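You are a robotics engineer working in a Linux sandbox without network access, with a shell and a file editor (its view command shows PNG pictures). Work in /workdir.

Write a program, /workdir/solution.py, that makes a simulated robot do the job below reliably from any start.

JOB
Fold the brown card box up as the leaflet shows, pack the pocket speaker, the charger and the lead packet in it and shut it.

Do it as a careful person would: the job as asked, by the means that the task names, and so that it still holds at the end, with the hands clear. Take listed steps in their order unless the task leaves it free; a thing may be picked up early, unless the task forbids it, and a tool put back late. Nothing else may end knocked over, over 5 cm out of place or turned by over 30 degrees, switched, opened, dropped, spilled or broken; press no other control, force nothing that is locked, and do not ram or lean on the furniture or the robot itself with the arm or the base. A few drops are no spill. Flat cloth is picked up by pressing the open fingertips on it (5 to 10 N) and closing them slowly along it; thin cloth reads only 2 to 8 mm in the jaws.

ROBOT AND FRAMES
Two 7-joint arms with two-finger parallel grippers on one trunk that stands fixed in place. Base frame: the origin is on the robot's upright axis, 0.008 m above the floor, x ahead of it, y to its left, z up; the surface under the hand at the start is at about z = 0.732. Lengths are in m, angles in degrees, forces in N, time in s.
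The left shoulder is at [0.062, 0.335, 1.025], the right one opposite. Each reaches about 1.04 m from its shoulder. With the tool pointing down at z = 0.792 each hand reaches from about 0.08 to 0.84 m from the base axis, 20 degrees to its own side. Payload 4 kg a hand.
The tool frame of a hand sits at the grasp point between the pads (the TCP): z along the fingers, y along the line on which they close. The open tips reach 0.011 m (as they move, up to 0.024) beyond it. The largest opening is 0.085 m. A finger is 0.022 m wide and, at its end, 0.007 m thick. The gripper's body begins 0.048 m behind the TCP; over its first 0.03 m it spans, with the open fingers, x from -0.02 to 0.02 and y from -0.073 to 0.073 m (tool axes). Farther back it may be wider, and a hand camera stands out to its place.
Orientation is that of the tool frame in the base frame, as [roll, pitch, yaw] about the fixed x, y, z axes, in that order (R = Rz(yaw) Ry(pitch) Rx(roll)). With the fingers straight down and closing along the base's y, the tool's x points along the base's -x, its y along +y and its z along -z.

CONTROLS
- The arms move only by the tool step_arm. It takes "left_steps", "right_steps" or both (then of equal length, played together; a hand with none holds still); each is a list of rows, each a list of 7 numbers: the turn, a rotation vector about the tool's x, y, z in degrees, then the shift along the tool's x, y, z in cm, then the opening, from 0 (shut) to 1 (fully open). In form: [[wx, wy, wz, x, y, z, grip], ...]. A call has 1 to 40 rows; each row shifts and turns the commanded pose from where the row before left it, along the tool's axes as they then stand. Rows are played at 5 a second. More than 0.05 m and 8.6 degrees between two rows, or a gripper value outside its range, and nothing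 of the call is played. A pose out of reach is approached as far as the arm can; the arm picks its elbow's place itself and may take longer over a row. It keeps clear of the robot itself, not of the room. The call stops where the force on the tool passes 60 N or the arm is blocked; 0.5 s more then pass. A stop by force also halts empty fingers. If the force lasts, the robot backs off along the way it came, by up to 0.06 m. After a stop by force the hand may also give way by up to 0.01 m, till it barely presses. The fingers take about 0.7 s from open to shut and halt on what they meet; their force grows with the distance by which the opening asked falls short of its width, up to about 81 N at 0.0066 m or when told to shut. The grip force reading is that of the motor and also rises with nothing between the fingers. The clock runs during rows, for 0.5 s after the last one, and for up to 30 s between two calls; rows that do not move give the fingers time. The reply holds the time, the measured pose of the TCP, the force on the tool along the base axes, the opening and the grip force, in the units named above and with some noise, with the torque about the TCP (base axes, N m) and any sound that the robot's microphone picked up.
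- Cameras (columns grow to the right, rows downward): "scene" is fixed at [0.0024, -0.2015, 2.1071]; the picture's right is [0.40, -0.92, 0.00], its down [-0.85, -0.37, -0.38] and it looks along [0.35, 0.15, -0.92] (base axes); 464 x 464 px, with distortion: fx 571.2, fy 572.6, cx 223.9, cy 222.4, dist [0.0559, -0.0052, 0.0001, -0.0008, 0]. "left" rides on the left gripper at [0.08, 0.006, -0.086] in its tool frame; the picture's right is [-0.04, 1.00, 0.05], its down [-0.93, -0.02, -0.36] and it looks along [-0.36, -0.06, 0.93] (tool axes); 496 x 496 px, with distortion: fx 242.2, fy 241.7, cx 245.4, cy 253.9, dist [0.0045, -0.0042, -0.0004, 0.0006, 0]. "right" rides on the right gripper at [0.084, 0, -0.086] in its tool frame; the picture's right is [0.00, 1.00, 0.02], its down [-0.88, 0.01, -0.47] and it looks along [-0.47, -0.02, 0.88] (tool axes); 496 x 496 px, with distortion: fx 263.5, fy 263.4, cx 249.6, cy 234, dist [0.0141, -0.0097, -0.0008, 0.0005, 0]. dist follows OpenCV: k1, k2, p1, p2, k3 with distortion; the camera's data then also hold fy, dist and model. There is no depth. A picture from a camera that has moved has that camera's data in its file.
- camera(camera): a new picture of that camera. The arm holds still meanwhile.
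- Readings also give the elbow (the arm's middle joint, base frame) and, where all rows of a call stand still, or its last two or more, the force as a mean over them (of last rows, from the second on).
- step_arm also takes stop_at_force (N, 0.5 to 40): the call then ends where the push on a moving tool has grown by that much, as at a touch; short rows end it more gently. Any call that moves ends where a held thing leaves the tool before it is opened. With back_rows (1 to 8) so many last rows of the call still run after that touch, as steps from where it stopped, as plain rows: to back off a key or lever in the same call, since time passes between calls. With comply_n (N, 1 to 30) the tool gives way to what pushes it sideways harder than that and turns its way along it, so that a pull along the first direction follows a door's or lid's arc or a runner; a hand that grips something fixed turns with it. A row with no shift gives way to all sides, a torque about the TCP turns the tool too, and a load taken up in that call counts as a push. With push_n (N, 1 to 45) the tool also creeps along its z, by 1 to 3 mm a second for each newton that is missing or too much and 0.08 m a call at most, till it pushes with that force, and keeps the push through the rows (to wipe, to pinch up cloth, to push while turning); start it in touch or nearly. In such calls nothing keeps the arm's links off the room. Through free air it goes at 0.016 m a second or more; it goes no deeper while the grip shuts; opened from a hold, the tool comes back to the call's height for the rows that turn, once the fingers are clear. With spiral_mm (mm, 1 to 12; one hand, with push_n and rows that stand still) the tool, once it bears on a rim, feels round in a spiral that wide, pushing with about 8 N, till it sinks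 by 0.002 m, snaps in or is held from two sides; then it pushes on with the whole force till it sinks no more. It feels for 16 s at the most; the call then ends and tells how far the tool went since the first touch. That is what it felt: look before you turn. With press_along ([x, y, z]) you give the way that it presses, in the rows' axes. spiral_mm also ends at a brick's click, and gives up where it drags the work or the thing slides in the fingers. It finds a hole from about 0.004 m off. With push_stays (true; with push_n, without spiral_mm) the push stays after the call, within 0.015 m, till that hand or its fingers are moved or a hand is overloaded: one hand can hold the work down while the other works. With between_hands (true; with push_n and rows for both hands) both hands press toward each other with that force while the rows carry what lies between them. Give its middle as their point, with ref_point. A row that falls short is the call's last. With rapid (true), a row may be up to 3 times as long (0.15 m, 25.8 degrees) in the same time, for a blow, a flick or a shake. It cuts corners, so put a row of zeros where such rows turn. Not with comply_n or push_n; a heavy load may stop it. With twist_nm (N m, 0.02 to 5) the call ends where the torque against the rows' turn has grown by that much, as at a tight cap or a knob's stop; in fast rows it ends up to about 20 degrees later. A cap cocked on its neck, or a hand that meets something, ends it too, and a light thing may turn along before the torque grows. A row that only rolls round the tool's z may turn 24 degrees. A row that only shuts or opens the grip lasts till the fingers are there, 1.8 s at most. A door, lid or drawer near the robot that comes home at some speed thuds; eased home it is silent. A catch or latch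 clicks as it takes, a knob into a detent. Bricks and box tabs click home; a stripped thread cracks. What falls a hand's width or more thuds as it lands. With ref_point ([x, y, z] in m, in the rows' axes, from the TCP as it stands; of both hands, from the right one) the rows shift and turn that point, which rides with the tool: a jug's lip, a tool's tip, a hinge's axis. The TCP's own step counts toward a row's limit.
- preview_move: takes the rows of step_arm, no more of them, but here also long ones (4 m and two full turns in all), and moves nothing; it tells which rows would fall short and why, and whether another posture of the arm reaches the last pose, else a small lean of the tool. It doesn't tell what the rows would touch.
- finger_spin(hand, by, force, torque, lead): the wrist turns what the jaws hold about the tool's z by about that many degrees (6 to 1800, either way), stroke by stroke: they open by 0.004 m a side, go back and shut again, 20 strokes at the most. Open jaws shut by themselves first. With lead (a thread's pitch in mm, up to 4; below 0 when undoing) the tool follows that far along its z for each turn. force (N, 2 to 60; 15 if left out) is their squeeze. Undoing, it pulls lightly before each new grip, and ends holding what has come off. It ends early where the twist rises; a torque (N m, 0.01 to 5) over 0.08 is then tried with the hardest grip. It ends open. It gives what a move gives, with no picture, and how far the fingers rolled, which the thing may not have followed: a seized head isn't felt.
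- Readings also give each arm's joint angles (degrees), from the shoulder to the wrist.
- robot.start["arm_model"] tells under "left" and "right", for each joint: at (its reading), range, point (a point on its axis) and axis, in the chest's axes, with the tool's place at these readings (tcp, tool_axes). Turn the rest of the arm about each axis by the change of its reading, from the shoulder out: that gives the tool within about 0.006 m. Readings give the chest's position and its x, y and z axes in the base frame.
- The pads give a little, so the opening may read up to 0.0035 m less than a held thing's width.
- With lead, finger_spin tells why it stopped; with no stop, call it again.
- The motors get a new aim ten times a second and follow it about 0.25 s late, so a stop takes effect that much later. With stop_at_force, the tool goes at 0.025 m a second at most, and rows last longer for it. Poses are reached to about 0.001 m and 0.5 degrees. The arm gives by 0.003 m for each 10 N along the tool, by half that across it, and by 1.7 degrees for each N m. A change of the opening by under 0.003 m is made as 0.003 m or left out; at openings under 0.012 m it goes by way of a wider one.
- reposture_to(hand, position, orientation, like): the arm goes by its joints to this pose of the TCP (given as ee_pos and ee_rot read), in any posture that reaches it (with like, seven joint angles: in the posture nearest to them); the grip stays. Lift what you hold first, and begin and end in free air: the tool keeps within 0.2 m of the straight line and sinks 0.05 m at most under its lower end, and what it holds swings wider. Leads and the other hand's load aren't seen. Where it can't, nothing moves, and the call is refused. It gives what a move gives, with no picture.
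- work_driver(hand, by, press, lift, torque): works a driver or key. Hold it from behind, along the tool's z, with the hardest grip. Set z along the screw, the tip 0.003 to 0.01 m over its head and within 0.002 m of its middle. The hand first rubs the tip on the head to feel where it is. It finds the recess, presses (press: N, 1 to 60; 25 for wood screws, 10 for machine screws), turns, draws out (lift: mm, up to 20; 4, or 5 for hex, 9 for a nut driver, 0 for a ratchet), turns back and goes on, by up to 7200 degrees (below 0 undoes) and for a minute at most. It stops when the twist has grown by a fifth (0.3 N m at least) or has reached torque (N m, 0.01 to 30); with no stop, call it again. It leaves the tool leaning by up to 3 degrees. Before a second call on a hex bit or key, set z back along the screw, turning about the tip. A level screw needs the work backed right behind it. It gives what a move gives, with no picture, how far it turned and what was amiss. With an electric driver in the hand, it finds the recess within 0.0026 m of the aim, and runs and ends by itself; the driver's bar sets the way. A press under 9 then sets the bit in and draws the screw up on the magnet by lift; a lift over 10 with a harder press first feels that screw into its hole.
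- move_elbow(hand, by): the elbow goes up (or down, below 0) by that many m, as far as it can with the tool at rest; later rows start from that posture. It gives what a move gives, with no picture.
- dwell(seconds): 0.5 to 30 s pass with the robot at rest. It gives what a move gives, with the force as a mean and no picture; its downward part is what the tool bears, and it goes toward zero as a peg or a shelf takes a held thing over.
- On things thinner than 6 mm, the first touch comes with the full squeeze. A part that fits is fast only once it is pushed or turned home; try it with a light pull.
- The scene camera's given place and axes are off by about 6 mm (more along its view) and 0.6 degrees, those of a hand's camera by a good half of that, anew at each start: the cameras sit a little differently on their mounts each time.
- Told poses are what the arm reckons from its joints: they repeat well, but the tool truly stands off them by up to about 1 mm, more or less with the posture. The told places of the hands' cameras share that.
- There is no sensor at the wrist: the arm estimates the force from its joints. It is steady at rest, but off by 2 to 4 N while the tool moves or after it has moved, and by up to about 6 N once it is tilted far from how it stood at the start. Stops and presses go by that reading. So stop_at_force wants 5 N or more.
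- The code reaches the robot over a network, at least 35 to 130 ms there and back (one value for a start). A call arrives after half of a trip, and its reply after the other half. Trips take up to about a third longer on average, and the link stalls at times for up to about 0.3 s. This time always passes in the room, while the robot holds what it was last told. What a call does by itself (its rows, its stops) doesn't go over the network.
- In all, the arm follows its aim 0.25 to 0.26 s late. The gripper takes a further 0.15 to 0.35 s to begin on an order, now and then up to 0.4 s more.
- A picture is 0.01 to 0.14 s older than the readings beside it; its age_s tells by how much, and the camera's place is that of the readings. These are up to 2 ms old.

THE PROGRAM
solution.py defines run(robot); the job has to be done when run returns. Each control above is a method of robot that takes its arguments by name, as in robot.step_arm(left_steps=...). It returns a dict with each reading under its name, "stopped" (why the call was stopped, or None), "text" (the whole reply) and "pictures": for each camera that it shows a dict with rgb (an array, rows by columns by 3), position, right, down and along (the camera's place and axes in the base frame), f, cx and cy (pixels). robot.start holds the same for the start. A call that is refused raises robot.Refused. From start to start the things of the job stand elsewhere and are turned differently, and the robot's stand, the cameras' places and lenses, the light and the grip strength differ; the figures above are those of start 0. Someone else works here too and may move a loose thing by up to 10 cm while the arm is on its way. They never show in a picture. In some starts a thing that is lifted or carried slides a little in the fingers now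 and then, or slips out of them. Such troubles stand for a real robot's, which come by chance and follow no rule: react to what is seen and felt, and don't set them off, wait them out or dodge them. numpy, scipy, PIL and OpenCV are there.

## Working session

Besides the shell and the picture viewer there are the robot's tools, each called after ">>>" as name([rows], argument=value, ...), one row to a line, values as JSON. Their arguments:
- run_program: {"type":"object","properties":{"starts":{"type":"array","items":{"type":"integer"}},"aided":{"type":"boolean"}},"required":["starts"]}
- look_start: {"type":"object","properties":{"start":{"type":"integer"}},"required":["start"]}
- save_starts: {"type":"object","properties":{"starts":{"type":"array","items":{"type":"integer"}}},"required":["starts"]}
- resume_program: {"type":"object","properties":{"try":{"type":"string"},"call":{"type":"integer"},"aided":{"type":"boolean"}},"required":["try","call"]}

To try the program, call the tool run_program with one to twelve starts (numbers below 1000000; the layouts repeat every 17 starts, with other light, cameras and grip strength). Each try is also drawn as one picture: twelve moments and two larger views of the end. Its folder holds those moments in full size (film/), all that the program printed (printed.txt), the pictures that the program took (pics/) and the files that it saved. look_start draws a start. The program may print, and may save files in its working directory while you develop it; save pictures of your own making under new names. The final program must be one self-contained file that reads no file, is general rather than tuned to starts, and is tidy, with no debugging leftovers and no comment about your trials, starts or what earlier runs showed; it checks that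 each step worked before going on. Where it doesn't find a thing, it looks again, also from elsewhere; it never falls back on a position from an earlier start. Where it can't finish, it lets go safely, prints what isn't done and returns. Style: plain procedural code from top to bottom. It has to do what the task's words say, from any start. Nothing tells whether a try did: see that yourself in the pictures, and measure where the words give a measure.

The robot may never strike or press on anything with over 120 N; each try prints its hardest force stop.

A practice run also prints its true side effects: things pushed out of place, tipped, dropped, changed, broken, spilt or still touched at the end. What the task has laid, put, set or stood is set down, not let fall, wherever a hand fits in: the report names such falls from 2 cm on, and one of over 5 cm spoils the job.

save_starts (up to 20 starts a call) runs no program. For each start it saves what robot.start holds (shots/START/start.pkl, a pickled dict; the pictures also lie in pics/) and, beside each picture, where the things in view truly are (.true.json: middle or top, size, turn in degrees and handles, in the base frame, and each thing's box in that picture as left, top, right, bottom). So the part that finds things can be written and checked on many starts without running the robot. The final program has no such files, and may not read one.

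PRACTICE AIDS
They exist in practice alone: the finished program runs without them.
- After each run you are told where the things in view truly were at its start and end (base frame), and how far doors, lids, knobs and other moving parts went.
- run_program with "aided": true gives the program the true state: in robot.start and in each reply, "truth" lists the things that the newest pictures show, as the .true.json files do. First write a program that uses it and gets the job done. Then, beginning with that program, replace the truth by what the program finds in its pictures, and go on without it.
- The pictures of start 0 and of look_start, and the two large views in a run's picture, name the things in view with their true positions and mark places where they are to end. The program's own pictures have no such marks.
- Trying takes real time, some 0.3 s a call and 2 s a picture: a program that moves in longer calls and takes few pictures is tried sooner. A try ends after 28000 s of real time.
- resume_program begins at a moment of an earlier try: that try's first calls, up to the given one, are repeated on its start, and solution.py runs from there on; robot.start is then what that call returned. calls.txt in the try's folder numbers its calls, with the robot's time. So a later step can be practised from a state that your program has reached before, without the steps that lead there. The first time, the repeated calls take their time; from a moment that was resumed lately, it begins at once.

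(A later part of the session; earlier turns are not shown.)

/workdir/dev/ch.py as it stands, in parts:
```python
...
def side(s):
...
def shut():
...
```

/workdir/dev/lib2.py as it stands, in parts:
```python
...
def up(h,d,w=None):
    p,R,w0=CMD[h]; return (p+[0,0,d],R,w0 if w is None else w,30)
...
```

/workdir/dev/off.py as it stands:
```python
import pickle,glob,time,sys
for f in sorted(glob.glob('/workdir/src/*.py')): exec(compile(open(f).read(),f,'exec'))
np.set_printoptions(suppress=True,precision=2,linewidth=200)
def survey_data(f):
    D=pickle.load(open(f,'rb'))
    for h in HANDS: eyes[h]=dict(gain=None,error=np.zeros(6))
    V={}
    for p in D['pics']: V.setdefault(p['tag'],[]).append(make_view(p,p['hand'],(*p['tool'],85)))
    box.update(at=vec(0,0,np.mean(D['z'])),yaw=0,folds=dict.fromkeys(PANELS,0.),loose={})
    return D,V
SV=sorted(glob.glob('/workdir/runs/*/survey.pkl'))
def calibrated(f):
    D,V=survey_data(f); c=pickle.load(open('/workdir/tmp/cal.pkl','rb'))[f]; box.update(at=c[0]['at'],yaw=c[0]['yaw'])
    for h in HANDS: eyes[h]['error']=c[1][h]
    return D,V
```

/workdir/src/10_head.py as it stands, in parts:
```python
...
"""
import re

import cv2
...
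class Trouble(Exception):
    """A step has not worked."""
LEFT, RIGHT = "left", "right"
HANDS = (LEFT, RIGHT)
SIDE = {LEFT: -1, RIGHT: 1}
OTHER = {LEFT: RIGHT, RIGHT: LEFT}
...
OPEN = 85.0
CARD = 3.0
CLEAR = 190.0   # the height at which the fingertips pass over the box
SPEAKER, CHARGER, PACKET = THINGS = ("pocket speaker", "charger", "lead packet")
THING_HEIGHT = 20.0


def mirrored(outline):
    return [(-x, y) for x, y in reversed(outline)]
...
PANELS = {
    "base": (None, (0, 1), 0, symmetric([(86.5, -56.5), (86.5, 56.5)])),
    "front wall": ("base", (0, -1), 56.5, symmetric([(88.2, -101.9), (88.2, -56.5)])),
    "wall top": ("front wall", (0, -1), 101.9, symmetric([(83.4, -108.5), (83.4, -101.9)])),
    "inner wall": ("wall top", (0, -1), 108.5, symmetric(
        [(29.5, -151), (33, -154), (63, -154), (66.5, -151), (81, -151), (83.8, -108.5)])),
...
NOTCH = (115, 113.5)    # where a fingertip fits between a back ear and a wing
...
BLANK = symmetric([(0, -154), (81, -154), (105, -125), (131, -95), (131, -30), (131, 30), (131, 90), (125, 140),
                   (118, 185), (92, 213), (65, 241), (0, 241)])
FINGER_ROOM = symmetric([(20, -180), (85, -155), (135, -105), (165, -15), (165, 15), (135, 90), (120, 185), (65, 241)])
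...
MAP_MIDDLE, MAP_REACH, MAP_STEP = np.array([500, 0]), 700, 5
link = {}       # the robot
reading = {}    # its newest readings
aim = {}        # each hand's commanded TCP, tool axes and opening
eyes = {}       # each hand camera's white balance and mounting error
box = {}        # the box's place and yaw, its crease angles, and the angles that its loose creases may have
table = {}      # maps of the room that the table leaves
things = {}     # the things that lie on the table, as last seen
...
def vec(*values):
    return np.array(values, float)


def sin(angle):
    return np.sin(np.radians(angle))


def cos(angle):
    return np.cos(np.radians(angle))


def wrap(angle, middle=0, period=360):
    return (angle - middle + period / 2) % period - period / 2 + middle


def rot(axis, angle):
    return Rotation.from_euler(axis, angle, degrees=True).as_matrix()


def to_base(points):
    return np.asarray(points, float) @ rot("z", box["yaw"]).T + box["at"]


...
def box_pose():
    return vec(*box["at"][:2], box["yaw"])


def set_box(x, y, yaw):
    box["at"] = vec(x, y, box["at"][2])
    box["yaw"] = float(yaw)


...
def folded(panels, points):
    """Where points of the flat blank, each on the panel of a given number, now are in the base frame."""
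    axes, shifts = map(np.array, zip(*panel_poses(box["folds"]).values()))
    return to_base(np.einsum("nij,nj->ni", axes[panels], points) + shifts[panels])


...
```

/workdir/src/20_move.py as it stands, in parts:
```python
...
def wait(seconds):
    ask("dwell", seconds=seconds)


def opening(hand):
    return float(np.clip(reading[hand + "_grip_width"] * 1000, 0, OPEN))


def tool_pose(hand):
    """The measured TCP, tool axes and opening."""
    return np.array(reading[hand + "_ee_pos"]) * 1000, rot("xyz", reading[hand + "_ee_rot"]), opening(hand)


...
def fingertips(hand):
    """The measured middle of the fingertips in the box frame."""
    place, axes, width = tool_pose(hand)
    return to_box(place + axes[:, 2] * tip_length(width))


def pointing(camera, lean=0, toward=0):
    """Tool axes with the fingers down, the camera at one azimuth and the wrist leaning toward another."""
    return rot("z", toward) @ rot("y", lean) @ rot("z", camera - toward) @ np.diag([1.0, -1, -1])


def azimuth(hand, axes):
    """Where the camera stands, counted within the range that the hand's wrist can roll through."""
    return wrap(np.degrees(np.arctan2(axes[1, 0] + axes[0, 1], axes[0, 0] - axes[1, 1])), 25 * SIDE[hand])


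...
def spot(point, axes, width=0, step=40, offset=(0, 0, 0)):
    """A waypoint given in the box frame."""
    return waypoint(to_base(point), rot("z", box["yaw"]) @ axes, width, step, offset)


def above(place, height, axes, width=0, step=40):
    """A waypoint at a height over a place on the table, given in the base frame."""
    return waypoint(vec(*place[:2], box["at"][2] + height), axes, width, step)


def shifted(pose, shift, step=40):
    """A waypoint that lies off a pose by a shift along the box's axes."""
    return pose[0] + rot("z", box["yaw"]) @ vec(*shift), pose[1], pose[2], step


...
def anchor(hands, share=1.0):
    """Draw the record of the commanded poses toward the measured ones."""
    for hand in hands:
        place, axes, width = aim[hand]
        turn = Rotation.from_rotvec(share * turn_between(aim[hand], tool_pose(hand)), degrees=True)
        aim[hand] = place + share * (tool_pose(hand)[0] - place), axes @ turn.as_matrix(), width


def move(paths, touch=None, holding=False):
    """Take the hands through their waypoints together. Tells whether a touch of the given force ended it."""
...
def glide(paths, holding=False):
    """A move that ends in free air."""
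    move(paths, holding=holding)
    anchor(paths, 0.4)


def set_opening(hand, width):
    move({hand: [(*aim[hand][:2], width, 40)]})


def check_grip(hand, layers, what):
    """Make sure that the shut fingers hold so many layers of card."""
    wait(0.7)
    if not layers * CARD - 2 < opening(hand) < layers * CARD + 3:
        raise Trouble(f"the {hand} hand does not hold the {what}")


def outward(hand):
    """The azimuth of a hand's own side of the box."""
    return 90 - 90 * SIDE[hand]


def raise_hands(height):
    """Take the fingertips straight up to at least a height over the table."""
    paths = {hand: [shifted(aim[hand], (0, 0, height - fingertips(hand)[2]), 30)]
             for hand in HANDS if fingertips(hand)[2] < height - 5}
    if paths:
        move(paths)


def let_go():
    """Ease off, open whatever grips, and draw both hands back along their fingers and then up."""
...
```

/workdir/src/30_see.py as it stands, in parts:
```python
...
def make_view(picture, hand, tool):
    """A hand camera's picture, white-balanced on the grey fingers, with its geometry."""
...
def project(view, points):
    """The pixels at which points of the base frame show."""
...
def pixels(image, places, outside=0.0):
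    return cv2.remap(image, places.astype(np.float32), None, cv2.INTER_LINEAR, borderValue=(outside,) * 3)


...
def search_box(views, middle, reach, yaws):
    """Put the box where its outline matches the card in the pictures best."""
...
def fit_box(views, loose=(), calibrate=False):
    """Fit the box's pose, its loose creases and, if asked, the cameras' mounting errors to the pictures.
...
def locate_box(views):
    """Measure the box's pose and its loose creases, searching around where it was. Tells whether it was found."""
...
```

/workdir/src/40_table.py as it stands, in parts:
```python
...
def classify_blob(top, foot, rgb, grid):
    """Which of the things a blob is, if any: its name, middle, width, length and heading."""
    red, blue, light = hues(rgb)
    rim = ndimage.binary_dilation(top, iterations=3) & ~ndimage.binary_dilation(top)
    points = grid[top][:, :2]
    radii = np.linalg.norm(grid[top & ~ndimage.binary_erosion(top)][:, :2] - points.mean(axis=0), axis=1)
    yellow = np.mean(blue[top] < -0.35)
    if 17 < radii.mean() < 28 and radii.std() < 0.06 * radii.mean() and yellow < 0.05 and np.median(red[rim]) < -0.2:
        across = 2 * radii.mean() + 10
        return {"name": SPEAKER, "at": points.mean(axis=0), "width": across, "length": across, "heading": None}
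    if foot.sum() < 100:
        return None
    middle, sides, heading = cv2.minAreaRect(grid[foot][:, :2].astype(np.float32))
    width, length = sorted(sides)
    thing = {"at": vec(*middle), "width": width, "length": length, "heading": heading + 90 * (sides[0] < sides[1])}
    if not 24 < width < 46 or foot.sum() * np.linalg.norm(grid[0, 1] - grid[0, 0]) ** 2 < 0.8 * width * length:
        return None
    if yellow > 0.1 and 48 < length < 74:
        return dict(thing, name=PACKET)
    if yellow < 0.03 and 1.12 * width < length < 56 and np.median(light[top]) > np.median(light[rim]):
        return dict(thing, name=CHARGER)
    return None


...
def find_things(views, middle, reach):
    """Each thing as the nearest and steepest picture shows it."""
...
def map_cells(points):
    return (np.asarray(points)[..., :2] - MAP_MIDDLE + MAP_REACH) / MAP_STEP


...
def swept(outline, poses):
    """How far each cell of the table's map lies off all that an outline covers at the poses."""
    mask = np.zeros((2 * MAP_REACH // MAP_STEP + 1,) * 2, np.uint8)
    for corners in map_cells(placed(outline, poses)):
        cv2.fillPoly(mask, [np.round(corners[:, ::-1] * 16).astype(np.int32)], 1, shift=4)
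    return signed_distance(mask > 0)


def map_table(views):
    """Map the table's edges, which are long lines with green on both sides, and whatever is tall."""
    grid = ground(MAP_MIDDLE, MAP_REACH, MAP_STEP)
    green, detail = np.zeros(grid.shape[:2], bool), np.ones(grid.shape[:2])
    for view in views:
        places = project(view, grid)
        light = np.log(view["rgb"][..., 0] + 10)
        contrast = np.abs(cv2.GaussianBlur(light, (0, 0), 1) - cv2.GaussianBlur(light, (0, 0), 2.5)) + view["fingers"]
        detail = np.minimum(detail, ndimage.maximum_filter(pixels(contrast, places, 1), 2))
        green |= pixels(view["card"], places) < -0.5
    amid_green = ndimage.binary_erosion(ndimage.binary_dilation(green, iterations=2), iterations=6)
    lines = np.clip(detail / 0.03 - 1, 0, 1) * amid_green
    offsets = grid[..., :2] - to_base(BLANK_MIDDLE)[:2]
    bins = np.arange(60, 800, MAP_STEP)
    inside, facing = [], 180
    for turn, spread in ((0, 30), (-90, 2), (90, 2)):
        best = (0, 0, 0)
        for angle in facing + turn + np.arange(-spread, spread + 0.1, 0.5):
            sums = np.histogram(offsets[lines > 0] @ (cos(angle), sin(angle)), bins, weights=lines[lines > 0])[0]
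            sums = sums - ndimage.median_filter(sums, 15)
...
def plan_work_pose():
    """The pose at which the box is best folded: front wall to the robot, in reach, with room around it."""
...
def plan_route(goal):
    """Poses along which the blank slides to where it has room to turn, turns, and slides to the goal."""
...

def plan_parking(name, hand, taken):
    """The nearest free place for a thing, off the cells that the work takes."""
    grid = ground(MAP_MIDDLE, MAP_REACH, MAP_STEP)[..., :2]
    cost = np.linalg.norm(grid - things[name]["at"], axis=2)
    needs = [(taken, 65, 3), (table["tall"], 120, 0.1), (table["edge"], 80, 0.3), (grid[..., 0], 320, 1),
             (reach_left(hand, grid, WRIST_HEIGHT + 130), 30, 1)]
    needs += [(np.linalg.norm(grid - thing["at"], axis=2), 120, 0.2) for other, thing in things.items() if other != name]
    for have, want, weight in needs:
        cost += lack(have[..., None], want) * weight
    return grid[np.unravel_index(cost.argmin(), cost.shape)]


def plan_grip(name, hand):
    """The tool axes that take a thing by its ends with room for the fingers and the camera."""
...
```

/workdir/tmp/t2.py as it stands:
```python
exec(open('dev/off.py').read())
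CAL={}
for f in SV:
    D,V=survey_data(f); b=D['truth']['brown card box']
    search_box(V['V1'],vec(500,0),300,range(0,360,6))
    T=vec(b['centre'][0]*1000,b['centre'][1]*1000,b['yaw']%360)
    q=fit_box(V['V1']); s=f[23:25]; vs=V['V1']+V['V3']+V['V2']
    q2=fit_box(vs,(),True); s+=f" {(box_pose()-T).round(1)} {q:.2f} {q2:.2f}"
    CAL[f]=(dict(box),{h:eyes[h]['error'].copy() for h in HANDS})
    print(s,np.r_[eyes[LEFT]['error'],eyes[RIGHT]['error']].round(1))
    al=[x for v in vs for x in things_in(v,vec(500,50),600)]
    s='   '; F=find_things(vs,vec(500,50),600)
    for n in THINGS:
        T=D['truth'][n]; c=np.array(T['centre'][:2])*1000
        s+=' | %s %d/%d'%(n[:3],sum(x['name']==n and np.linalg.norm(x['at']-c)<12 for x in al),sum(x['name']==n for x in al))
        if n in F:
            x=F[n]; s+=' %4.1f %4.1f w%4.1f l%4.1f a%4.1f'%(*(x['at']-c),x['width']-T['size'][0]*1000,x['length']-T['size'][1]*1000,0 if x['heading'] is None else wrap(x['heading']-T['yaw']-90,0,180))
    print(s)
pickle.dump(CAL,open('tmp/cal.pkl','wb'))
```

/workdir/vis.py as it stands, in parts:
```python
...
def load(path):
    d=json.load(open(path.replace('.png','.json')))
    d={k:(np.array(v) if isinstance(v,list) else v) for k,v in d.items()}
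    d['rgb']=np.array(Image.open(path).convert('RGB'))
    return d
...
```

View /workdir/tmp/b.png

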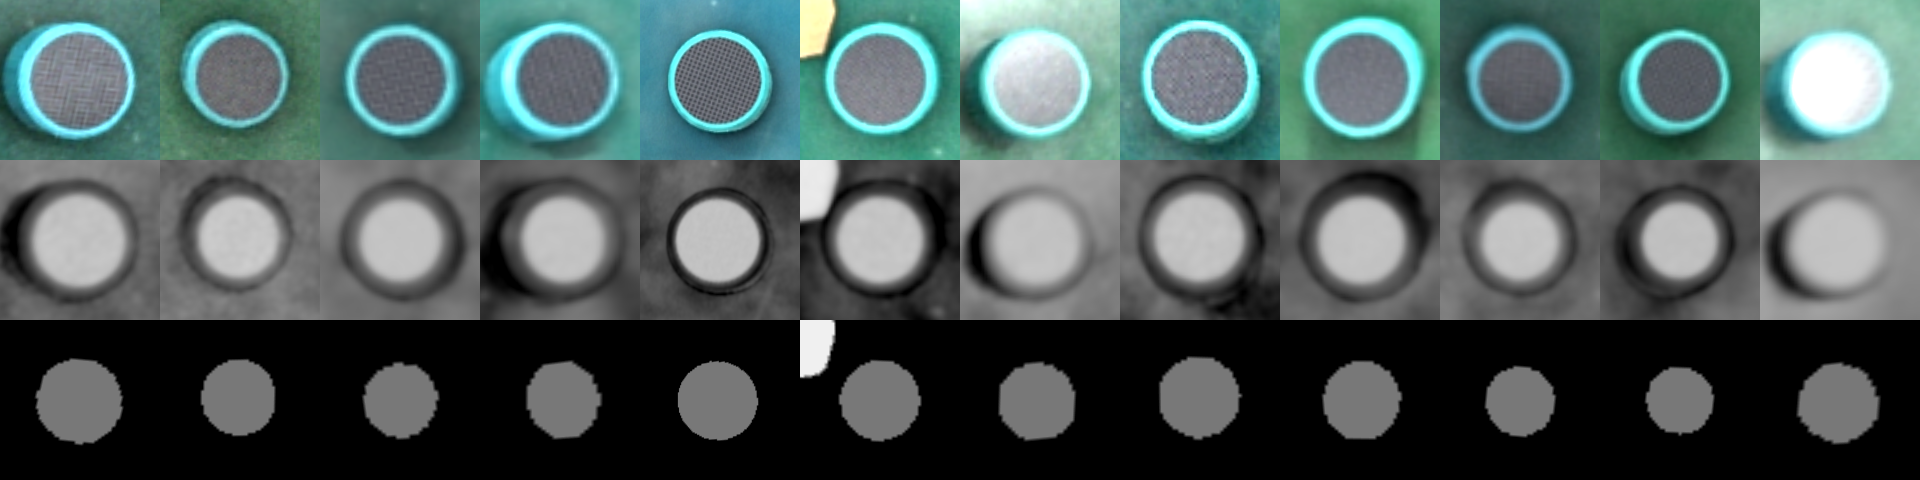

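```bash
cd /workdir && python3 - <<'E'
s=open('src/40_table.py').read()
s=s.replace('''    if 17 < radii.mean() < 28 and radii.std() < 0.06 * radii.mean() and yellow < 0.05 and np.median(red[rim]) < -0.2:
        across = 2 * radii.mean() + 10
''','''    cell = np.linalg.norm(grid[0, 1] - grid[0, 0])
    if 13 < radii.mean() < 28 and radii.std() < 0.06 * radii.mean() and yellow < 0.05 and np.median(red[rim]) < -0.2:
        grille = ndimage.binary_dilation(top, iterations=3) & (red > np.median(red[rim]) / 2)
        across = 2 * np.sqrt(grille.sum() / np.pi) * cell / 0.78
''').replace("foot.sum() * np.linalg.norm(grid[0, 1] - grid[0, 0]) ** 2","foot.sum() * cell ** 2")
s=s.replace('''        light = np.log(view["rgb"][..., 0] + 10)
        contrast = np.abs(cv2.GaussianBlur(light, (0, 0), 1) - cv2.GaussianBlur(light, (0, 0), 2.5)) + view["fingers"]
        detail = np.minimum(detail, ndimage.maximum_filter(pixels(contrast, places, 1), 2))
''','''        light = np.log(view["rgb"] + 10)
        contrast = np.abs(cv2.GaussianBlur(light, (0, 0), 1) - cv2.GaussianBlur(light, (0, 0), 2.5)).max(axis=2)
        detail = np.minimum(detail, ndimage.maximum_filter(pixels(contrast + view["fingers"], places, 1), 2))
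''').replace("detail / 0.03 - 1","detail / 0.025 - 1")
open('src/40_table.py','w').write(s)
E
cat > src/50_survey.py <<'E'
# ---------------------------------------------------------------- looking round

def look(hands=HANDS):
    return [make_view(ask("camera", camera=hand)["pictures"][hand], hand, tool_pose(hand)) for hand in hands]


def look_from(poses):
    glide({hand: [pose] for hand, pose in poses.items()})
    return look(poses)


def overview(shift=0):
    """Pictures of the whole table: from behind toward the robot, and from the middle to both sides."""
    back = look_from({hand: above((540 - shift, -SIDE[hand] * (170 + shift)), 320, pointing(0, 15, 180), OPEN)
                      for hand in HANDS})
    return back + look_from({hand: above((430 + shift, -SIDE[hand] * (250 + shift)), 320,
                                         pointing(90 * SIDE[hand], 15, 90 * SIDE[hand]), OPEN) for hand in HANDS})


def over_box(hand, shift=(0, 0), height=CLEAR):
    """Where a hand looks down on the box from its own side."""
    return above(to_base((0, 30, 0))[:2] + shift + vec(0, -110 * SIDE[hand]), height, pointing(-90 * SIDE[hand]), OPEN)


def at_rest(hand):
    return above((380, -420 * SIDE[hand]), 300, pointing(0), OPEN)


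def take_posture():
    """Bring both hands over the table, elbows up and cameras ahead."""
    raise_hands(320)
    glide({hand: [above((420, -250 * SIDE[hand]), 330, pointing(0), OPEN)] for hand in HANDS})
    for hand in HANDS:
        like = [15, 5, -8, 90, 8, 80, -25]
        if np.abs(vec(*reading[hand + "_joint angles"]) - like)[1:6].max() > 70:
            ask("reposture_to", hand=hand, position=reading[hand + "_ee_pos"], orientation=reading[hand + "_ee_rot"],
                like=like)
            anchor(HANDS)


def feel_table():
    """Find the table's height by touching the flat blank with both hands."""
    def press(height, step):
        middle = to_base((0, 10, 0))
        return {hand: [above(middle + vec(0, -75 * SIDE[hand], 0), height, pointing(-90 * SIDE[hand]), 0, step)]
                for hand in HANDS}

    glide(press(35, 30))
    if not move(press(-25, 3), touch=8):
        raise Trouble("the table is not to be felt")
    box["at"][2] += min(fingertips(hand)[2] for hand in HANDS) - CARD
    move(press(-3, 3))
    box["at"][2] += np.mean([fingertips(hand)[2] for hand in HANDS]) - CARD
    glide(press(60, 30))


def survey():
    """Find the blank, the table's height and edges, the cameras' errors and the things."""
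    for shift in (0, 50, -40):
        views = overview(shift)
        search_box(views, MAP_MIDDLE, 350, range(0, 360, 6))
        if fit_box(views) < 0.2:
            continue
        near = look_from({hand: over_box(hand, height=150) for hand in HANDS})
        search_box(near, box_pose(), 130, box["yaw"] + np.arange(-40, 41, 5))
        feel_table()
        if fit_box(views + near, calibrate=True) > 0.7:
            map_table(views + near)
            things.update(find_things(views + near, MAP_MIDDLE, 600))
            return
    raise Trouble("the flat box is not to be found")


def inspect_box():
    """Look at the box from above, measure where and how it lies, and note the things beside it."""
    raise_hands(CLEAR - 60)
    for shift in ((0, 0), (-50, 0), (0, 70), (0, -70)):
        views = look_from({hand: over_box(hand, shift, CLEAR + np.linalg.norm(shift)) for hand in HANDS})
        if locate_box(views):
            things.update(find_things(views, box["at"], 350))
            return views
    raise Trouble("the box is not to be seen")


def expect(angles, loose=None):
    """Note the angles that creases should now have, and the angles among which to search for them."""
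    box["folds"].update(angles)
    for panel in angles:
        box["loose"].pop(panel, None)
        if loose is not None:
            box["loose"][panel] = loose


def check_folds(panels, least):
    inspect_box()
    for panel in panels:
        if box["folds"][panel] < least:
            raise Trouble(f"the {panel} is not folded")


def persist(step, *arguments):
    """Do a step; after a trouble let go and try it again, three times in all."""
    for tries_left in (2, 1, 0):
        try:
            return step(*arguments)
        except Trouble as trouble:
            if not tries_left:
                raise
            print(f"{trouble}; trying again")
            let_go()


E
cat > src/60_things.py <<'E'
# ---------------------------------------------------------------- handling the things

def seek(name):
    """Look for a thing all over the table, from several places if need be."""
    raise_hands(300)
    for shift in (50, -40, 0, 100):
        found = find_things(overview(shift), MAP_MIDDLE, 600)
        things.update(found)
        if name in found:
            return
    raise Trouble(f"the {name} is not to be found")


def hover_over(name):
    """Bring a hand just over a thing, as its camera shows it from there. Gives the hand."""
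    for _ in range(6):
        if name not in things:
            seek(name)
        hand = LEFT if things[name]["at"][1] > box["at"][1] / 2 else RIGHT
        axes = plan_grip(name, hand)
        raise_hands(CLEAR)
        glide({OTHER[hand]: [at_rest(OTHER[hand])]})
        for height in (150, 55):
            before = things[name]
            views = look_from({hand: above(before["at"], height, axes, OPEN)})
            del things[name]
            things.update(find_things(views, before["at"], 170))
            if name not in things or np.linalg.norm(things[name]["at"] - before["at"]) > 20:
                break
            axes = plan_grip(name, hand)
        else:
            return hand
    raise Trouble(f"the {name} can't be made out")


def pick_up(name):
    """Take a thing by its ends, gently, and lift it a little. Gives the hand."""
    hand = hover_over(name)
    place, axes = things[name]["at"], plan_grip(name, hand)
    width = min(things[name]["length"] + 13, OPEN)
    glide({hand: [above(place, 45, axes, width), above(place, 32, axes, width, 6)]})
    if move({hand: [above(place, GRIP_HEIGHT, axes, width, 5)]}, touch=10):
        raise Trouble(f"the fingers don't get round the {name}")
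    width = things[name]["length"] + 5
    while reading[hand + "_grasp_force"] < 14:
        width -= 3.2
        if width < things[name]["length"] - 22:
            raise Trouble(f"the {name} is not between the fingers")
        set_opening(hand, width)
    del things[name]
    carry(hand, name, [above(place, 38, axes, width, 12)])
    return hand


def carry(hand, name, path):
    held = opening(hand)
    glide({hand: path}, holding=True)
    if reading[hand + "_grasp_force"] < 6 or opening(hand) < held - 4:
        raise Trouble(f"the {name} has slipped out")


def set_down(hand, name, place, floor):
    """Lower the held thing till it rests at a height over the table, release it and rise."""
    axes, width = aim[hand][1:]
    move({hand: [above(place, GRIP_HEIGHT + floor, axes, width, 5)]}, touch=9)
    height = fingertips(hand)[2]
    if height > GRIP_HEIGHT + floor + 12:
        glide({hand: [above(place, CARRY_HEIGHT, axes, width, 12)]})
        return False
    width = opening(hand) + 8
    glide({hand: [above(place, height, axes, width)] * 4 + [above(place, 100, axes, width, 15)]})
    return True


def park(name, hand, taken):
    """Set the held thing down on a free place of the table."""
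    place = plan_parking(aim[hand][0][:2], hand, taken)
    carry(hand, name, [above(place, fingertips(hand)[2], *aim[hand][1:], 25)])
    if not set_down(hand, name, place, 0):
        raise Trouble(f"the {name} can't be set down")
    things.update(find_things(look([hand]), place, 100))


def clear_away(route):
    """Move aside each thing that lies where the box and the fingers will come. Tells whether there was one."""
    taken = np.minimum(swept(BLANK, route) - 8, swept(FINGER_ROOM, route[-1:]))
    in_the_way = [name for name, thing in things.items()
                  if taken[tuple(map_cells(thing["at"]).astype(int))] < thing["length"] / 2 + 12]
    for name in sorted(in_the_way, key=lambda name: -np.linalg.norm(things[name]["at"] - box["at"][:2])):
        park(name, pick_up(name), taken)
    return bool(in_the_way)


def is_packed(name, views):
    """Whether a thing shows at its place in the box."""
    x, y, _ = SLOTS[name]
    points = to_base(np.mgrid[x - 10:x + 11:4, y - 14:y + 15:4, 22:23].reshape(3, 1, -1).T)
    return all(np.mean(pixels(view["card"], project(view, points)) > 0.5) < 0.5 for view in views)


def pack(name):
    """Put a thing at its place in the box."""
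    if is_packed(name, inspect_box()):
        return
    hand = pick_up(name)
    axes, width = aim[hand][1:]
    x, y, _ = fingertips(hand)
    beside = 180 if x > 130 else -180
    path = [above(to_base((beside, y, 0)), 38, axes, width, 25)] * int(abs(x) < 130 and y > 60)
    path += [above(to_base((beside, 0, 0)), 38, axes, width, 25)] * int(abs(x) > 180 or y > 60)
    path.append(above((path[-1] if path else aim[hand])[0], CARRY_HEIGHT, axes, width, 15))
    place = to_base((*SLOTS[name][:2], 0))
    camera = wrap(box["yaw"] + SLOTS[name][2], np.clip(azimuth(hand, axes), -30, 30), 180)
    carry(hand, name, path + [above(place, CARRY_HEIGHT, pointing(camera), width, 25)])
    if not set_down(hand, name, place, CARD):
        carry(hand, name, [above(to_base((190 * SIDE[hand], 0, 0)), CARRY_HEIGHT, *aim[hand][1:], 25)])
        park(name, hand, swept(FINGER_ROOM, [box_pose()]))
        raise Trouble(f"the {name} does not go in")
    if not is_packed(name, inspect_box()):
        raise Trouble(f"the {name} is not in the box")


E
cat > src/70_fold.py <<'E'
# ---------------------------------------------------------------- bringing the blank round

def slide_blank(route):
    """Slide the flat blank along a route with the shut fingers of each hand in one of its notches."""
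    def in_notch(hand, height, step=40):
        way = SIDE[hand] * facing
        return spot((way * NOTCH[0], NOTCH[1], height), pointing(90 + 90 * way), 0, step)

    def apart(hand):
        place, axes, width, step = in_notch(hand, 130)
        return vec(place[0], to_base((0, NOTCH[1], 0))[1] - 140 * SIDE[hand], place[2]), axes, width, step

    facing = -np.sign(sin((route[0][2] + route[-1][2]) / 2))
    glide({hand: [apart(hand), in_notch(hand, 60), in_notch(hand, 12, 20)] for hand in HANDS})
    move({hand: [in_notch(hand, 0.7, 4)] for hand in HANDS})
    paths = {hand: [] for hand in HANDS}
    for pose in route:
        set_box(*pose)
        for hand in HANDS:
            paths[hand].append(in_notch(hand, 0.7, 10))
    move(paths)
    glide({hand: [in_notch(hand, 60, 20), apart(hand)] for hand in HANDS})


def bring_blank():
    """Slide and turn the blank to where it is folded."""
    goal = plan_work_pose()
    for _ in range(8):
        inspect_box()
        if np.linalg.norm(box["at"][:2] - goal[:2]) < 15 and abs(wrap(box["yaw"] - goal[2])) < 6:
            return
        route = plan_route(goal)
        if clear_away(route):
            continue
        half_turns = np.floor(route[:, 2] / 180)
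        if sin(route[0][2]) > sin(10):
            route = route[:np.argmax(half_turns != half_turns[0]) + 1]
        slide_blank(route)
    raise Trouble("the blank can't be brought round")


def prepare():
    """Measure the box and see that nothing lies where the fingers will come."""
    inspect_box()
    if clear_away([box_pose()]):
        inspect_box()


# ---------------------------------------------------------------- sides and ears

def pin_base(hand, x):
    """Waypoints that press the base down with the shut fingertips."""
    axes = pointing(outward(hand), 25, outward(hand))
    return [spot((x, 0, 75), axes), spot((x, 0, 13.6), axes), spot((x, 0, -2.4), axes, step=5)]


def fold_side(hand):
    """Lift a side's edge, get under it and bend it well past upright, so that it stays up."""
    def pad(x, z, step=40, lean=0):
        return spot((SIDE[hand] * (86.5 + x), 0, z), pointing(outward(hand), lean, outward(hand)), 0, step, (-11, 0, 0))

    def on_edge(angle, push, lift):
        give = vec(-push * cos(angle) - lift * sin(angle), lift * cos(angle) - push * sin(angle)) / (1.15, 2.6)
        return pad(45 * cos(angle) + 1.5 * sin(angle) + give[0], 1.5 + 45 * sin(angle) - 1.5 * cos(angle) + give[1], 4)

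    def on_face(angle, radius=35, gap=1.5, step=8):
        return pad(radius * cos(angle) + gap * sin(angle), 1.5 + radius * sin(angle) - gap * cos(angle), step,
                   np.clip((angle - 60) / 2, 0, 25))

    prepare()
    glide({OTHER[hand]: pin_base(OTHER[hand], 0)[:2], hand: [pad(53.5, 75), pad(53.5, 8)]})
    move({OTHER[hand]: pin_base(OTHER[hand], 0)[2:], hand: [pad(50.5, 0, 5)]})
    if box["folds"][hand + " side"] < 20:
        move({hand: [on_edge(angle, 9, min(2.5, angle / 4)) for angle in range(0, 41, 4)]})
        wait(1)
        move({hand: [on_edge(40, 0, 0), pad(49.5, 26, 8)]})
    expect({hand + " side": 75}, range(0, 100, 15))
    move({hand: [pad(49.5, 2, 12), on_face(3, 40, 0, 4), on_face(10, 35, 0, 4)]
          + [on_face(angle) for angle in (*range(20, 121, 10), 128, 134, 137)]})
    wait(7)
    glide({hand: [on_face(angle, 37, step=12) for angle in (120, 100, 80, 60)] + [pad(28.5, 75)]})
    check_folds([hand + " side"], 60)


def fold_ears(hand):
    """Sweep the two ears of a raised side inward, well past square."""
    def on_ear(end, angle, z=16, gap=0, step=14):
        along, behind = vec(-way * sin(angle), end * cos(angle)), vec(way * cos(angle), end * sin(angle))
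        finger = max(abs(behind) @ (11, 5), abs(behind) @ (8, 12))
        crease = vec(way * (91.5 if angle < 20 else 86.5), end * 53.2)
        return spot((*crease + (36 - 2 * end) * along + (1.5 + finger + gap) * behind, z), axes, 0, step)

    prepare()
    way, axes = SIDE[hand], pointing(outward(hand))
    gap = 45 * cos(box["folds"][hand + " side"])
    move({OTHER[hand]: pin_base(OTHER[hand], -way * 45), hand: [spot((way * 110, 0, 80), axes)]})
    ears = {hand + " front ear": -1, hand + " back ear": 1}
    for ear, end in ears.items():
        glide({hand: [on_ear(end, 0, 75, gap, 40), on_ear(end, 0, 16, gap, 25)]})
        expect({ear: 90}, range(0, 120, 15))
        move({hand: [on_ear(end, angle) for angle in (*range(0, 91, 15), 100, 115, 130, 145, 158)]})
        wait(6)
        glide({hand: [on_ear(end, 143, step=9), on_ear(end, 128, 30), on_ear(end, 113, 45), on_ear(end, 103, 75, step=20)]})
    check_folds(ears, 60)


# ---------------------------------------------------------------- front wall

def raise_front_wall():
    """Lift the inner wall's edge with one finger, pinch it and carry it up till the front wall stands."""
    def outer(y, z, step, lean=5):
        return spot((0, y, z), pointing(0, lean, -90), OPEN, step, (0, OPEN / 2, 0))

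    def middle(y, z, width, step=8):
        return spot((0, y, z), pointing(0), width, step)

    glide({RIGHT: [outer(-163, 120, 40), outer(-163, 10, 40)]})
    move({RIGHT: [outer(-158, 0, 5), outer(-145, 0, 5)]
          + [outer(y, z, 6) for y, z in ((-142, 15), (-137, 29), (-129, 42), (-120, 50), (-110, 54))]})
    move({RIGHT: [outer(-106, 42, 8, 3), outer(-108, 24, 8, 0)]})
    move({RIGHT: [middle(-101, 24, 24, 5), middle(-101, 24, 1)]})
    check_grip(RIGHT, 1, "inner wall")
    expect({"front wall": 50}, range(0, 100, 15))
    move({RIGHT: [middle(-55 - 45.3 * cos(angle), 24 + 45.3 * sin(angle), 1) for angle in (10, 20, 30, 45, 60, 75, 90, 94)]})
    wait(4)
    glide({RIGHT: [middle(-55, 69, 1), middle(-75, 69, 48, 4), middle(-85, 110, 48, 40)]})


def roll_inner_wall():
    """Roll the inner wall over the ears with one finger, while the other sets the right side upright; pinch it home."""
    def rolling(y, z, lean, outer_x, yaw, step=8):
        axes = pointing(90 + yaw, lean, yaw)
        return spot((outer_x - OPEN * axes[0, 1], y, z), axes, OPEN, step, (0, -OPEN / 2, 0))

    def inside(x, y, z, yaw=-90, lean=0, width=OPEN, step=8):
        return spot((x, y, z), pointing(90 + yaw, lean, yaw), width, step, (0, -width / 2, 0))

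    glide({RIGHT: [rolling(-130, 150, 25, 108, 15, 40), rolling(-130, 62, 25, 108, 15, 25)]})
    move({RIGHT: [rolling(-85, 66, 27, 108, 15), rolling(-55, 70, 29, 108, 15), rolling(-55, 70, 29, 85, 15),
                  rolling(-35, 68, 28, 85, 8), rolling(-15, 58, 20, 85, 0), rolling(-10, 47, 13, 85, 0)]})
    move({RIGHT: [inside(22, -10, 30, -10, 9), inside(28, -12, 20, -35, 6), inside(28, -17, 14, -60, 4),
                  inside(28, -25, 12, -90, 2)]})
    move({RIGHT: [inside(28, y, 12, width=width, step=3)
                  for y, width in ((-27, 36), (-33, 24), (-40, 17), (-45, 12), (-49, 6))]})
    check_grip(RIGHT, 3, "front wall")
    glide({RIGHT: [inside(28, -33, 12, width=40, step=5), inside(28, -33, 110, width=40, step=30)]})


def fold_front_wall():
    """Fold the front wall up and its inner wall down over the ears, with the left hand holding the left side."""
    def on_side(x, z, width, step=40):
        return spot((x, 12, z), pointing(90, 15, 90), width, step)

    prepare()
    glide({LEFT: [on_side(-92, 110, 36), on_side(-92, 20, 36, 20)], RIGHT: [spot((60, -110, 150), pointing(0), OPEN)]})
    move({LEFT: [on_side(-86.5, 20, 12, 2), on_side(-86.5, 20, 0)]})
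    check_grip(LEFT, 1, "left side")
    if box["folds"]["front wall"] < 25:
        raise_front_wall()
    roll_inner_wall()
    glide({LEFT: [on_side(-86.5, 20, 30)] * 4 + [on_side(-86.5, 110, 30, 20)]})
    expect({panel: 90 for panel in PANELS if "side" in panel or "ear" in panel or panel in ("wall top", "inner wall")})
    expect({"front wall": 90})
    inspect_box()


# ---------------------------------------------------------------- back wall, wings and flap

def against(point, normal, axes, gap=0, step=10):
    """A waypoint at which the shut fingertips touch a panel at a point of its middle plane, from along its normal."""
    corners = np.array([(i * x, j * y, z) for x, y, z in ((11, 4.5, 0), (11, 7, -3), (8, 13, -7))
                        for i in (1, -1) for j in (1, -1)]) @ axes.T
    depths = -corners @ normal
    contact = np.average(corners, axis=0, weights=np.exp((depths - depths.max()) / 2))
    return spot(point - contact + normal * (contact @ normal + depths.max() + CARD / 2 + gap), axes, 0, step)


def bending(crease, flat, radius, angle, axes, gap=0, step=10):
    """A waypoint behind a panel that is bent by an angle from the way it pointed flat toward the box's front."""
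    flat, front = vec(*flat), vec(0, -1, 0)
    return against(vec(*crease) + radius * (flat * cos(angle) + front * sin(angle)),
                   flat * sin(angle) - front * cos(angle), axes, gap, step)


def on_tray(tilt, point, axes, width=0, step=15):
    """A waypoint that rides on the tray while it is lifted and tipped forward."""
    return spot(vec(0, -58, 1.4 * tilt) + rot("x", tilt) @ (point + vec(0, 58, 0)), rot("x", tilt) @ axes, width, step)


def on_lid(back_wall, x, distance):
    """A point on the back wall and lid, lying in one plane, at a distance from the base."""
    return vec(x, 56.5 + distance * cos(back_wall), CARD / 2 + distance * sin(back_wall))


def lid_from_left(tilt, back_wall, x=-58, width=0, step=15):
    return on_tray(tilt, on_lid(back_wall, x, 88), rot("x", back_wall) @ pointing(90, 90, 180), width, step)


def raise_back_wall():
    """Tip the tray by its front wall so that the left hand can take the lid, and fold the back wall up."""
    def on_front_wall(tilt, width=0, z=14):
        return on_tray(tilt, vec(28, -53.2, z), pointing(0), width)

    start = box["folds"]["back wall"]
    tilt = np.clip((50 - start) / 2, 0, 20)
    glide({RIGHT: [on_front_wall(0, 36, 90), on_front_wall(0, 36)],
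           LEFT: [spot((-170, 30, 170), pointing(90, 30, 180), 40), lid_from_left(tilt, start, -150, 40, 40)]})
    move({RIGHT: [on_front_wall(0)]})
    check_grip(RIGHT, 3, "front wall")
    move({RIGHT: [on_front_wall(angle) for angle in np.linspace(0, tilt, 6)]}, holding=True)
    move({LEFT: [lid_from_left(tilt, start, width=40), lid_from_left(tilt, start)]})
    check_grip(LEFT, 1, "lid")
    expect({"back wall": 45}, range(0, 80, 8))
    shares = np.linspace(0, 1, 13)
    move({RIGHT: [on_front_wall(tilt * (1 - share)) for share in shares],
          LEFT: [lid_from_left(tilt * (1 - share), start + (90 - start) * share) for share in shares]}, holding=True)
    wait(3)
    glide({RIGHT: [on_front_wall(0, 34)] * 3 + [on_front_wall(0, 34, 84)]})


def fold_wing(hand):
    """Sweep a wing of the upright lid forward and nearly flat onto the lid."""
    def on_wing(angle, gap=0, step=10):
        return bending((way * 81.9, 56.5, 112), (way, 0, 0), 27, angle, axes, gap, step)

    way = SIDE[hand]
    axes = rot("x", 12) @ pointing(90, 35, 0) if hand == RIGHT else rot("z", 12) @ pointing(90, 65, 180)
    glide({hand: [spot((way * 165, 0, 112), axes)] * (hand == RIGHT) + [spot((way * 165, 95, 112), axes), on_wing(0, 14, 25)]})
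    expect({hand + " wing": 90}, range(0, 120, 15))
    move({hand: [on_wing(angle) for angle in range(0, 166, 15)]})
    wait(6)
    glide({hand: [on_wing(140, 3), on_wing(110, 5), on_wing(80, 10), spot((way * 150, 20, 130), axes)]})


def on_flap(back_wall, lean, depth=10, width=0, step=12):
    """The right hand's grip on the flap, the fingertips at a depth short of its crease."""
    return spot(on_lid(back_wall, 35, 148.2), pointing(0, lean, -90), width, step, (0, 0, depth))


def hand_lid_over():
    """The right hand takes the upright lid from above and the left hand lets go of it."""
    glide({RIGHT: [spot((140, 40, 210), pointing(50, 15), 40), on_flap(90, 0, 65, 40, 30), on_flap(90, 0, -22.7, 40, 30)]})
    move({RIGHT: [on_flap(90, 0, -22.7)]})
    check_grip(RIGHT, 1, "lid")
    glide({LEFT: [lid_from_left(0, 90, width=30)] * 3 + [lid_from_left(0, 90, -150, 30, 30)]})


def fold_flap():
    """Pinch the flap and lay the lid back under it, with the left hand holding the front wall."""
    def on_front_wall(z, width, y=-55):
        return spot((-40, y, z), pointing(180, 15, 180), width)

    glide({LEFT: [spot((-120, -50, 130), pointing(160, 30, 180), 36), on_front_wall(90, 36, -60), on_front_wall(18, 36, -60)]})
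    move({LEFT: [on_front_wall(18, 0, -60), on_front_wall(18, 0)]})
    check_grip(LEFT, 3, "front wall")
    move({RIGHT: [on_flap(90, 0, -22, 7)] * 3 + [on_flap(90, 0, width=7), on_flap(90, 0)]})
    check_grip(RIGHT, 1, "flap")
    expect({"back wall": 28}, range(0, 80, 8))
    expect({"flap": 68}, range(0, 120, 10))
    move({RIGHT: [on_flap(90 - 80 * share, 38 * share) for share in np.linspace(0, 1, 12)]}, holding=True)
    wait(5)
    move({RIGHT: [on_flap(10 + 55 * share, 38 + 2 * share) for share in np.linspace(0, 1, 8)]}, holding=True)
    wait(3)
    glide({RIGHT: [on_flap(55, 35), on_flap(55, 35, width=30), on_flap(55, 35, 70, 30, 25)]})
    glide({LEFT: [on_front_wall(18, 36)] * 3 + [on_front_wall(100, 36)]})


def fold_lid():
    """Fold the back wall up, then the lid's two wings and its flap."""
    prepare()
    raise_back_wall()
    fold_wing(RIGHT)
    hand_lid_over()
    fold_wing(LEFT)
    fold_flap()
    check_folds(["left wing", "right wing", "flap"], 50)


# ---------------------------------------------------------------- shutting

def behind_lid(angle, gap=0, step=12):
    """The left fingertips on the outside of the lid, when it is folded forward by an angle."""
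    if angle <= 75:
        return bending((0, 56.5, 46.6), (0, 0, 1), 80, angle, PUSHER, gap, step)
    return spot((0, 67.5 - 80 * sin(angle), 49.5 + 80 * cos(angle) + gap), PUSHER, 0, step)


def before_flap(lid, flap, gap=0, step=8):
    """The right fingertips on the outside of the flap, at given angles of the lid and the flap."""
    crease = (25, 58 - 103.1 * sin(lid), 46.6 + 103.1 * cos(lid))
    return bending(crease, (0, 0, 1), 27, lid + flap, rot("x", 8) @ pointing(90, 28), gap, step)


def swing_lid():
    """Push the lid up and most of the way over, with the right hand pressing on a front corner."""
    def on_corner(z, step=40):
        return spot((88, -47, z), pointing(0, 22), 0, step)

    def behind_edge(angle, gap=0, rise=0, step=14):
        return spot(on_lid(angle, 0, 148) + (0, 13 + gap, rise - 22), PUSHER, 0, step)

    start = box["folds"]["back wall"]
    glide({RIGHT: [on_corner(130), on_corner(58)],
           LEFT: [spot((-130, 80, 200), PUSHER), behind_edge(start, 18, 100, 40), behind_edge(start, 18, 5, 30)]})
    move({RIGHT: [on_corner(39, 4)]})
    if fingertips(RIGHT)[2] < 43:
        raise Trouble("the right hand has missed the corner")
    move({LEFT: [behind_edge(angle, -5 * (angle < 55)) for angle in np.linspace(start, 90, 9)]})
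    move({LEFT: [behind_lid(angle) for angle in (10, 20, 30, 40, 50, 60, 65)]})


def tuck_flap():
    """Bend the flap in behind the front wall, with the left hand as a stop behind the box."""
    def behind_box(y, z, step=30):
        return spot((15, y + 11, z), PUSHER, 0, step)

    glide({RIGHT: [spot((98, -55, 68), pointing(0, 22), 0, 8), spot((110, -85, 90), pointing(45, 25)),
                   before_flap(64, 68, 14, 30)]})
    move({RIGHT: [before_flap(64, 76, 0, 4), before_flap(64, 86, 0, 4)]})
    move({LEFT: [behind_lid(65, 15), behind_box(70, 100), behind_box(70, 30), behind_box(58, 30, 4)]})
    for lid, flap in ((64, 100), (65, 110), (68, 112), (73, 110)):
        move({RIGHT: [before_flap(lid, flap)]})
    move({LEFT: [behind_box(70, 34, 6), behind_box(70, 100), behind_lid(70, 20, 30), behind_lid(75, 0, 5)]})
    glide({RIGHT: [shifted(aim[RIGHT], (0, -20, 3), 4), shifted(aim[RIGHT], (80, -20, 40))]})


def shut_box():
    inspect_box()
    swing_lid()
    tuck_flap()
    move({LEFT: [behind_lid(angle, 0, 4) for angle in (80, 85, 90)]})
    wait(6)
    glide({LEFT: [behind_lid(90, 20, 3)]})
    expect({"back wall": 88, "lid": 92, "flap": 88, "left wing": 90, "right wing": 90})
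    wait(3)
    inspect_box()


E
cat > src/90_run.py <<'E'
# ---------------------------------------------------------------- the job

JOB = [
    ("finding the box", survey),
    ("bringing the box round", bring_blank),
    ("folding the right side", fold_side, RIGHT),
    ("folding the left side", fold_side, LEFT),
    ("folding the right ears", fold_ears, RIGHT),
    ("folding the left ears", fold_ears, LEFT),
    ("folding and locking the front wall", fold_front_wall),
    ("folding the back wall, the wings and the flap", fold_lid),
    *[(f"packing the {name}", pack, name) for name in THINGS],
    ("shutting the box", shut_box),
]


def begin(robot):
    for state in (reading, table, things):
        state.clear()
    link["robot"] = robot
    reading.update(robot.start)
    box.update(at=vec(0, 0, 740), yaw=0.0, folds=dict.fromkeys(PANELS, 0.0), loose={})
    for hand in HANDS:
        aim[hand] = tool_pose(hand)
        eyes[hand] = {"gain": None, "error": np.zeros(6)}


def run(robot):
    begin(robot)
    for index, (_, step, *arguments) in enumerate(JOB):
        try:
            persist(step, *arguments)
        except Trouble as trouble:
            print(f"Stopped, as {trouble}. Not done:", ", ".join(task[0] for task in JOB[index:]))
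            with contextlib.suppress(Trouble):
                let_go()
            return
    print("The box is folded, packed and shut.")
E
python3 - <<'E'
s=open('src/10_head.py').read()
s=s.replace("import re\n","import contextlib\nimport re\n").replace("THING_HEIGHT = 20.0\n","""THING_HEIGHT = 20.0
GRIP_HEIGHT, CARRY_HEIGHT = 7.0, 68.0   # of the fingertips, on a lying thing and over the box's walls
SLOTS = {SPEAKER: (-43, 6, 150), CHARGER: (53, 3, 180), PACKET: (10, 6, 180)}   # x, y and the camera's azimuth
""")
open('src/10_head.py','w').write(s)
s=open('src/70_fold.py').read()
s=s.replace('''def behind_lid(''','''PUSHER = pointing(-90, 20, 180)


def behind_lid(''',1)
open('src/70_fold.py','w').write(s)
s=open('src/40_table.py').read()
s=s.replace('def plan_parking(name, hand, taken)','def plan_parking(near, hand, taken)').replace('grid - things[name]["at"], axis=2)\n    needs = [','grid - near, axis=2)\n    needs = [').replace("for other, thing in things.items() if other != name]","for thing in things.values()]")
open('src/40_table.py','w').write(s)
s=open('src/50_survey.py').read()
s=s.replace('''and the things."""
    for shift in (0, 50, -40):''','''and the things."""
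    take_posture()
    for shift in (0, 50, -40):''')
open('src/50_survey.py','w').write(s)
E
python3 tmp/t2.py | grep -o "poc [^|]*"; for s in 17 18 27 22; do head -3 runs/039_start$s/printed.txt | cut -c1-200; done
python3 - <<'E'
import pickle
for k in range(17):
    D=pickle.load(open(f'/workdir/shots/{k}/start.pkl','rb')); print(k,D['left_ee_pos'],[round(x) for x in D['left_joint angles']],D['right_ee_pos'],[round(x) for x in D['right_joint angles']])
E
```

```text
poc 2/2  0.6 -0.4 w 0.3 l 0.3 a 0.0 
poc 2/2 -1.4 -0.8 w 0.6 l 0.6 a 0.0 
poc 2/2  0.2  0.2 w-3.9 l-3.9 a 0.0 
poc 1/1 -0.1  1.4 w-5.1 l-5.1 a 0.0 
poc 2/2  0.4 -1.4 w 2.5 l 2.5 a 0.0 
poc 2/2  0.2  0.0 w-1.1 l-1.1 a 0.0 
poc 1/1  0.8 -1.5 w-2.5 l-2.5 a 0.0 
poc 2/2  0.8 -2.3 w 1.3 l 1.3 a 0.0 
poc 2/2  0.0  0.7 w-4.2 l-4.2 a 0.0 
poc 2/2  0.6  0.1 w-3.3 l-3.3 a 0.0 
poc 2/2 -0.6  0.1 w-3.1 l-3.1 a 0.0 
poc 1/1  1.7 -0.8 w-0.9 l-0.9 a 0.0 
[3.0, 34.6, 44.6, 73.4, -23.8, 81.2, -140.0] [33.7, 30.7, -7.0, 79.7, 3.8, 69.8, 139.0] [ 544.1  519.5 1008.2] [459.6 -16.4 969.4] [180.0, 0.0, -180.0] [-180.0, 0.0, -179.9]
[23.7, 16.5, 2.5, 84.3, 5.2, 65.4, -22.9] [47.2, 17.8, 35.7, 85.3, -7.6, 65.6, -11.9]
[14.5, 13.9, -11.7, 88.3, 16.3, 85.1, 61.7] [39.9, 13.0, 20.7, 89.6, 9.8, 83.0, 69.1]
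[-19.9, 25.0, -49.8, 80.5, 19.0, 83.1, 150.5] [-22.8, 33.6, -63.1, 83.8, 30.1, 80.8, 138.9] [ 489.3  236.6 1063.7] [ 498.3 -217.7 1022. ] [180.0, 0.1, -179.9] [-180.0, 0.1, -180.0]
[14.4, 17.2, -10.0, 83.7, 9.4, 66.1, -26.4] [8.5, 17.7, -18.5, 83.7, 13.0, 66.3, -29.4]
[5.1, 14.9, -24.1, 88.1, 19.2, 86.0, 58.5] [-3.3, 16.5, -35.9, 87.8, 22.1, 87.2, 55.1]
[137.7, -47.0, 80.4, 89.6, 46.6, 97.2, 126.0] [17.4, 22.7, -21.8, 78.7, 8.3, 80.1, 141.0] [ 471.   271.5 1051.3] [ 451.2  -87.3 1051.4] [180.0, 0.0, 180.0] [-180.0, 0.0, -180.0]
[164.9, -21.1, 130.9, 85.4, 25.0, 68.6, -37.3] [32.2, 16.6, 14.5, 84.5, 0.6, 65.3, -18.8]
[151.3, -26.8, 104.1, 90.4, 36.1, 94.6, 41.3] [23.6, 13.1, 0.0, 88.8, 13.9, 84.3, 64.2]
   >> ['head pan, tilt: [-11.3, 61.1]']
[13.9, 23.6, -26.5, 81.2, 10.5, 77.6, 139.2] [-32.9, 36.2, -75.3, 87.2, 35.1, 83.5, 136.4] [ 451.1   89.7 1036.4] [ 482.7 -250.6 1027.4] [-179.9, 0.1, 180.0] [179.9, 0.1, 180.0]
   >> ['head pan, tilt: [-11.3, 61.1]']
0 [0.4494, 0.437, 1.0305] [24, 18, 54, 94, -15, 75, -148] [0.3761, 0.0054, 1.0579] [48, 21, 2, 78, -1, 81, 134]
1 [0.4677, 0.2767, 1.0625] [-38, 31, -75, 86, 30, 86, 143] [0.505, -0.2012, 0.9822] [-14, 32, -49, 87, 25, 72, 142]
2 [0.4162, 0.1955, 1.0738] [-31, 27, -79, 89, 26, 86, 132] [0.4958, -0.2232, 1.0214] [-24, 34, -64, 84, 30, 81, 139]
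3 [0.4983, 0.5637, 1.0403] [-4, 30, 42, 74, -19, 83, -136] [0.3758, -0.0175, 1.0734] [45, 18, 1, 79, 0, 82, 136]
4 [0.5274, 0.131, 0.9948] [4, 33, -32, 76, 18, 76, 143] [0.482, -0.2515, 1.0644] [-31, 30, -68, 82, 28, 86, 144]
5 [0.5161, 0.1697, 0.9921] [-5, 32, -40, 81, 21, 74, 143] [0.4648, -0.2822, 1.0138] [-41, 41, -86, 93, 42, 85, 132]
6 [0.4197, 0.5457, 0.9864] [-9, 19, 30, 97, -10, 67, -138] [0.3745, 0.0372, 1.0077] [47, 26, -4, 80, 2, 74, 129]
7 [0.5497, 0.5139, 0.9979] [5, 36, 48, 74, -26, 81, -139] [0.4992, -0.3352, 0.9978] [-44, 44, -81, 89, 44, 84, 141]
8 [0.4658, 0.2811, 1.0382] [-40, 32, -76, 90, 32, 83, 142] [0.4313, -0.1595, 1.0588] [-6, 19, -43, 87, 13, 79, 143]
9 [0.4898, 0.235, 1.0514] [-29, 37, -77, 82, 36, 89, 135] [0.5321, -0.1123, 1.0146] [6, 34, -35, 71, 19, 80, 141]
10 [0.5101, 0.3656, 1.0728] [21, 21, 39, 79, -13, 84, -163] [0.4333, -0.154, 1.0768] [-3, 18, -40, 84, 12, 82, 144]
11 [0.4598, 0.5514, 1.0602] [-7, 22, 33, 80, -12, 82, -140] [0.3707, 0.062, 0.9702] [51, 29, 0, 82, 0, 69, 128]
12 [0.5141, 0.1763, 1.0243] [-11, 33, -51, 78, 25, 81, 140] [0.4361, -0.1461, 1.0618] [-2, 19, -39, 85, 12, 80, 142]
13 [0.5262, 0.3182, 0.9946] [-30, 32, -51, 84, 26, 75, 156] [0.5199, -0.1576, 0.9944] [-2, 32, -39, 80, 20, 75, 143]
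14 [0.4529, 0.0789, 1.0683] [20, 23, -19, 75, 7, 83, 141] [0.47, -0.2726, 1.0715] [-37, 31, -75, 84, 30, 88, 143]
15 [0.4584, 0.292, 1.0404] [-14, 15, -25, 92, 7, 75, 168] [0.4421, -0.1242, 1.0757] [5, 20, -34, 80, 11, 83, 142]
16 [0.4663, 0.2785, 1.0539] [-39, 32, -76, 87, 31, 85, 142] [0.5092, -0.1886, 0.9945] [-11, 32, -47, 84, 24, 75, 142]
```

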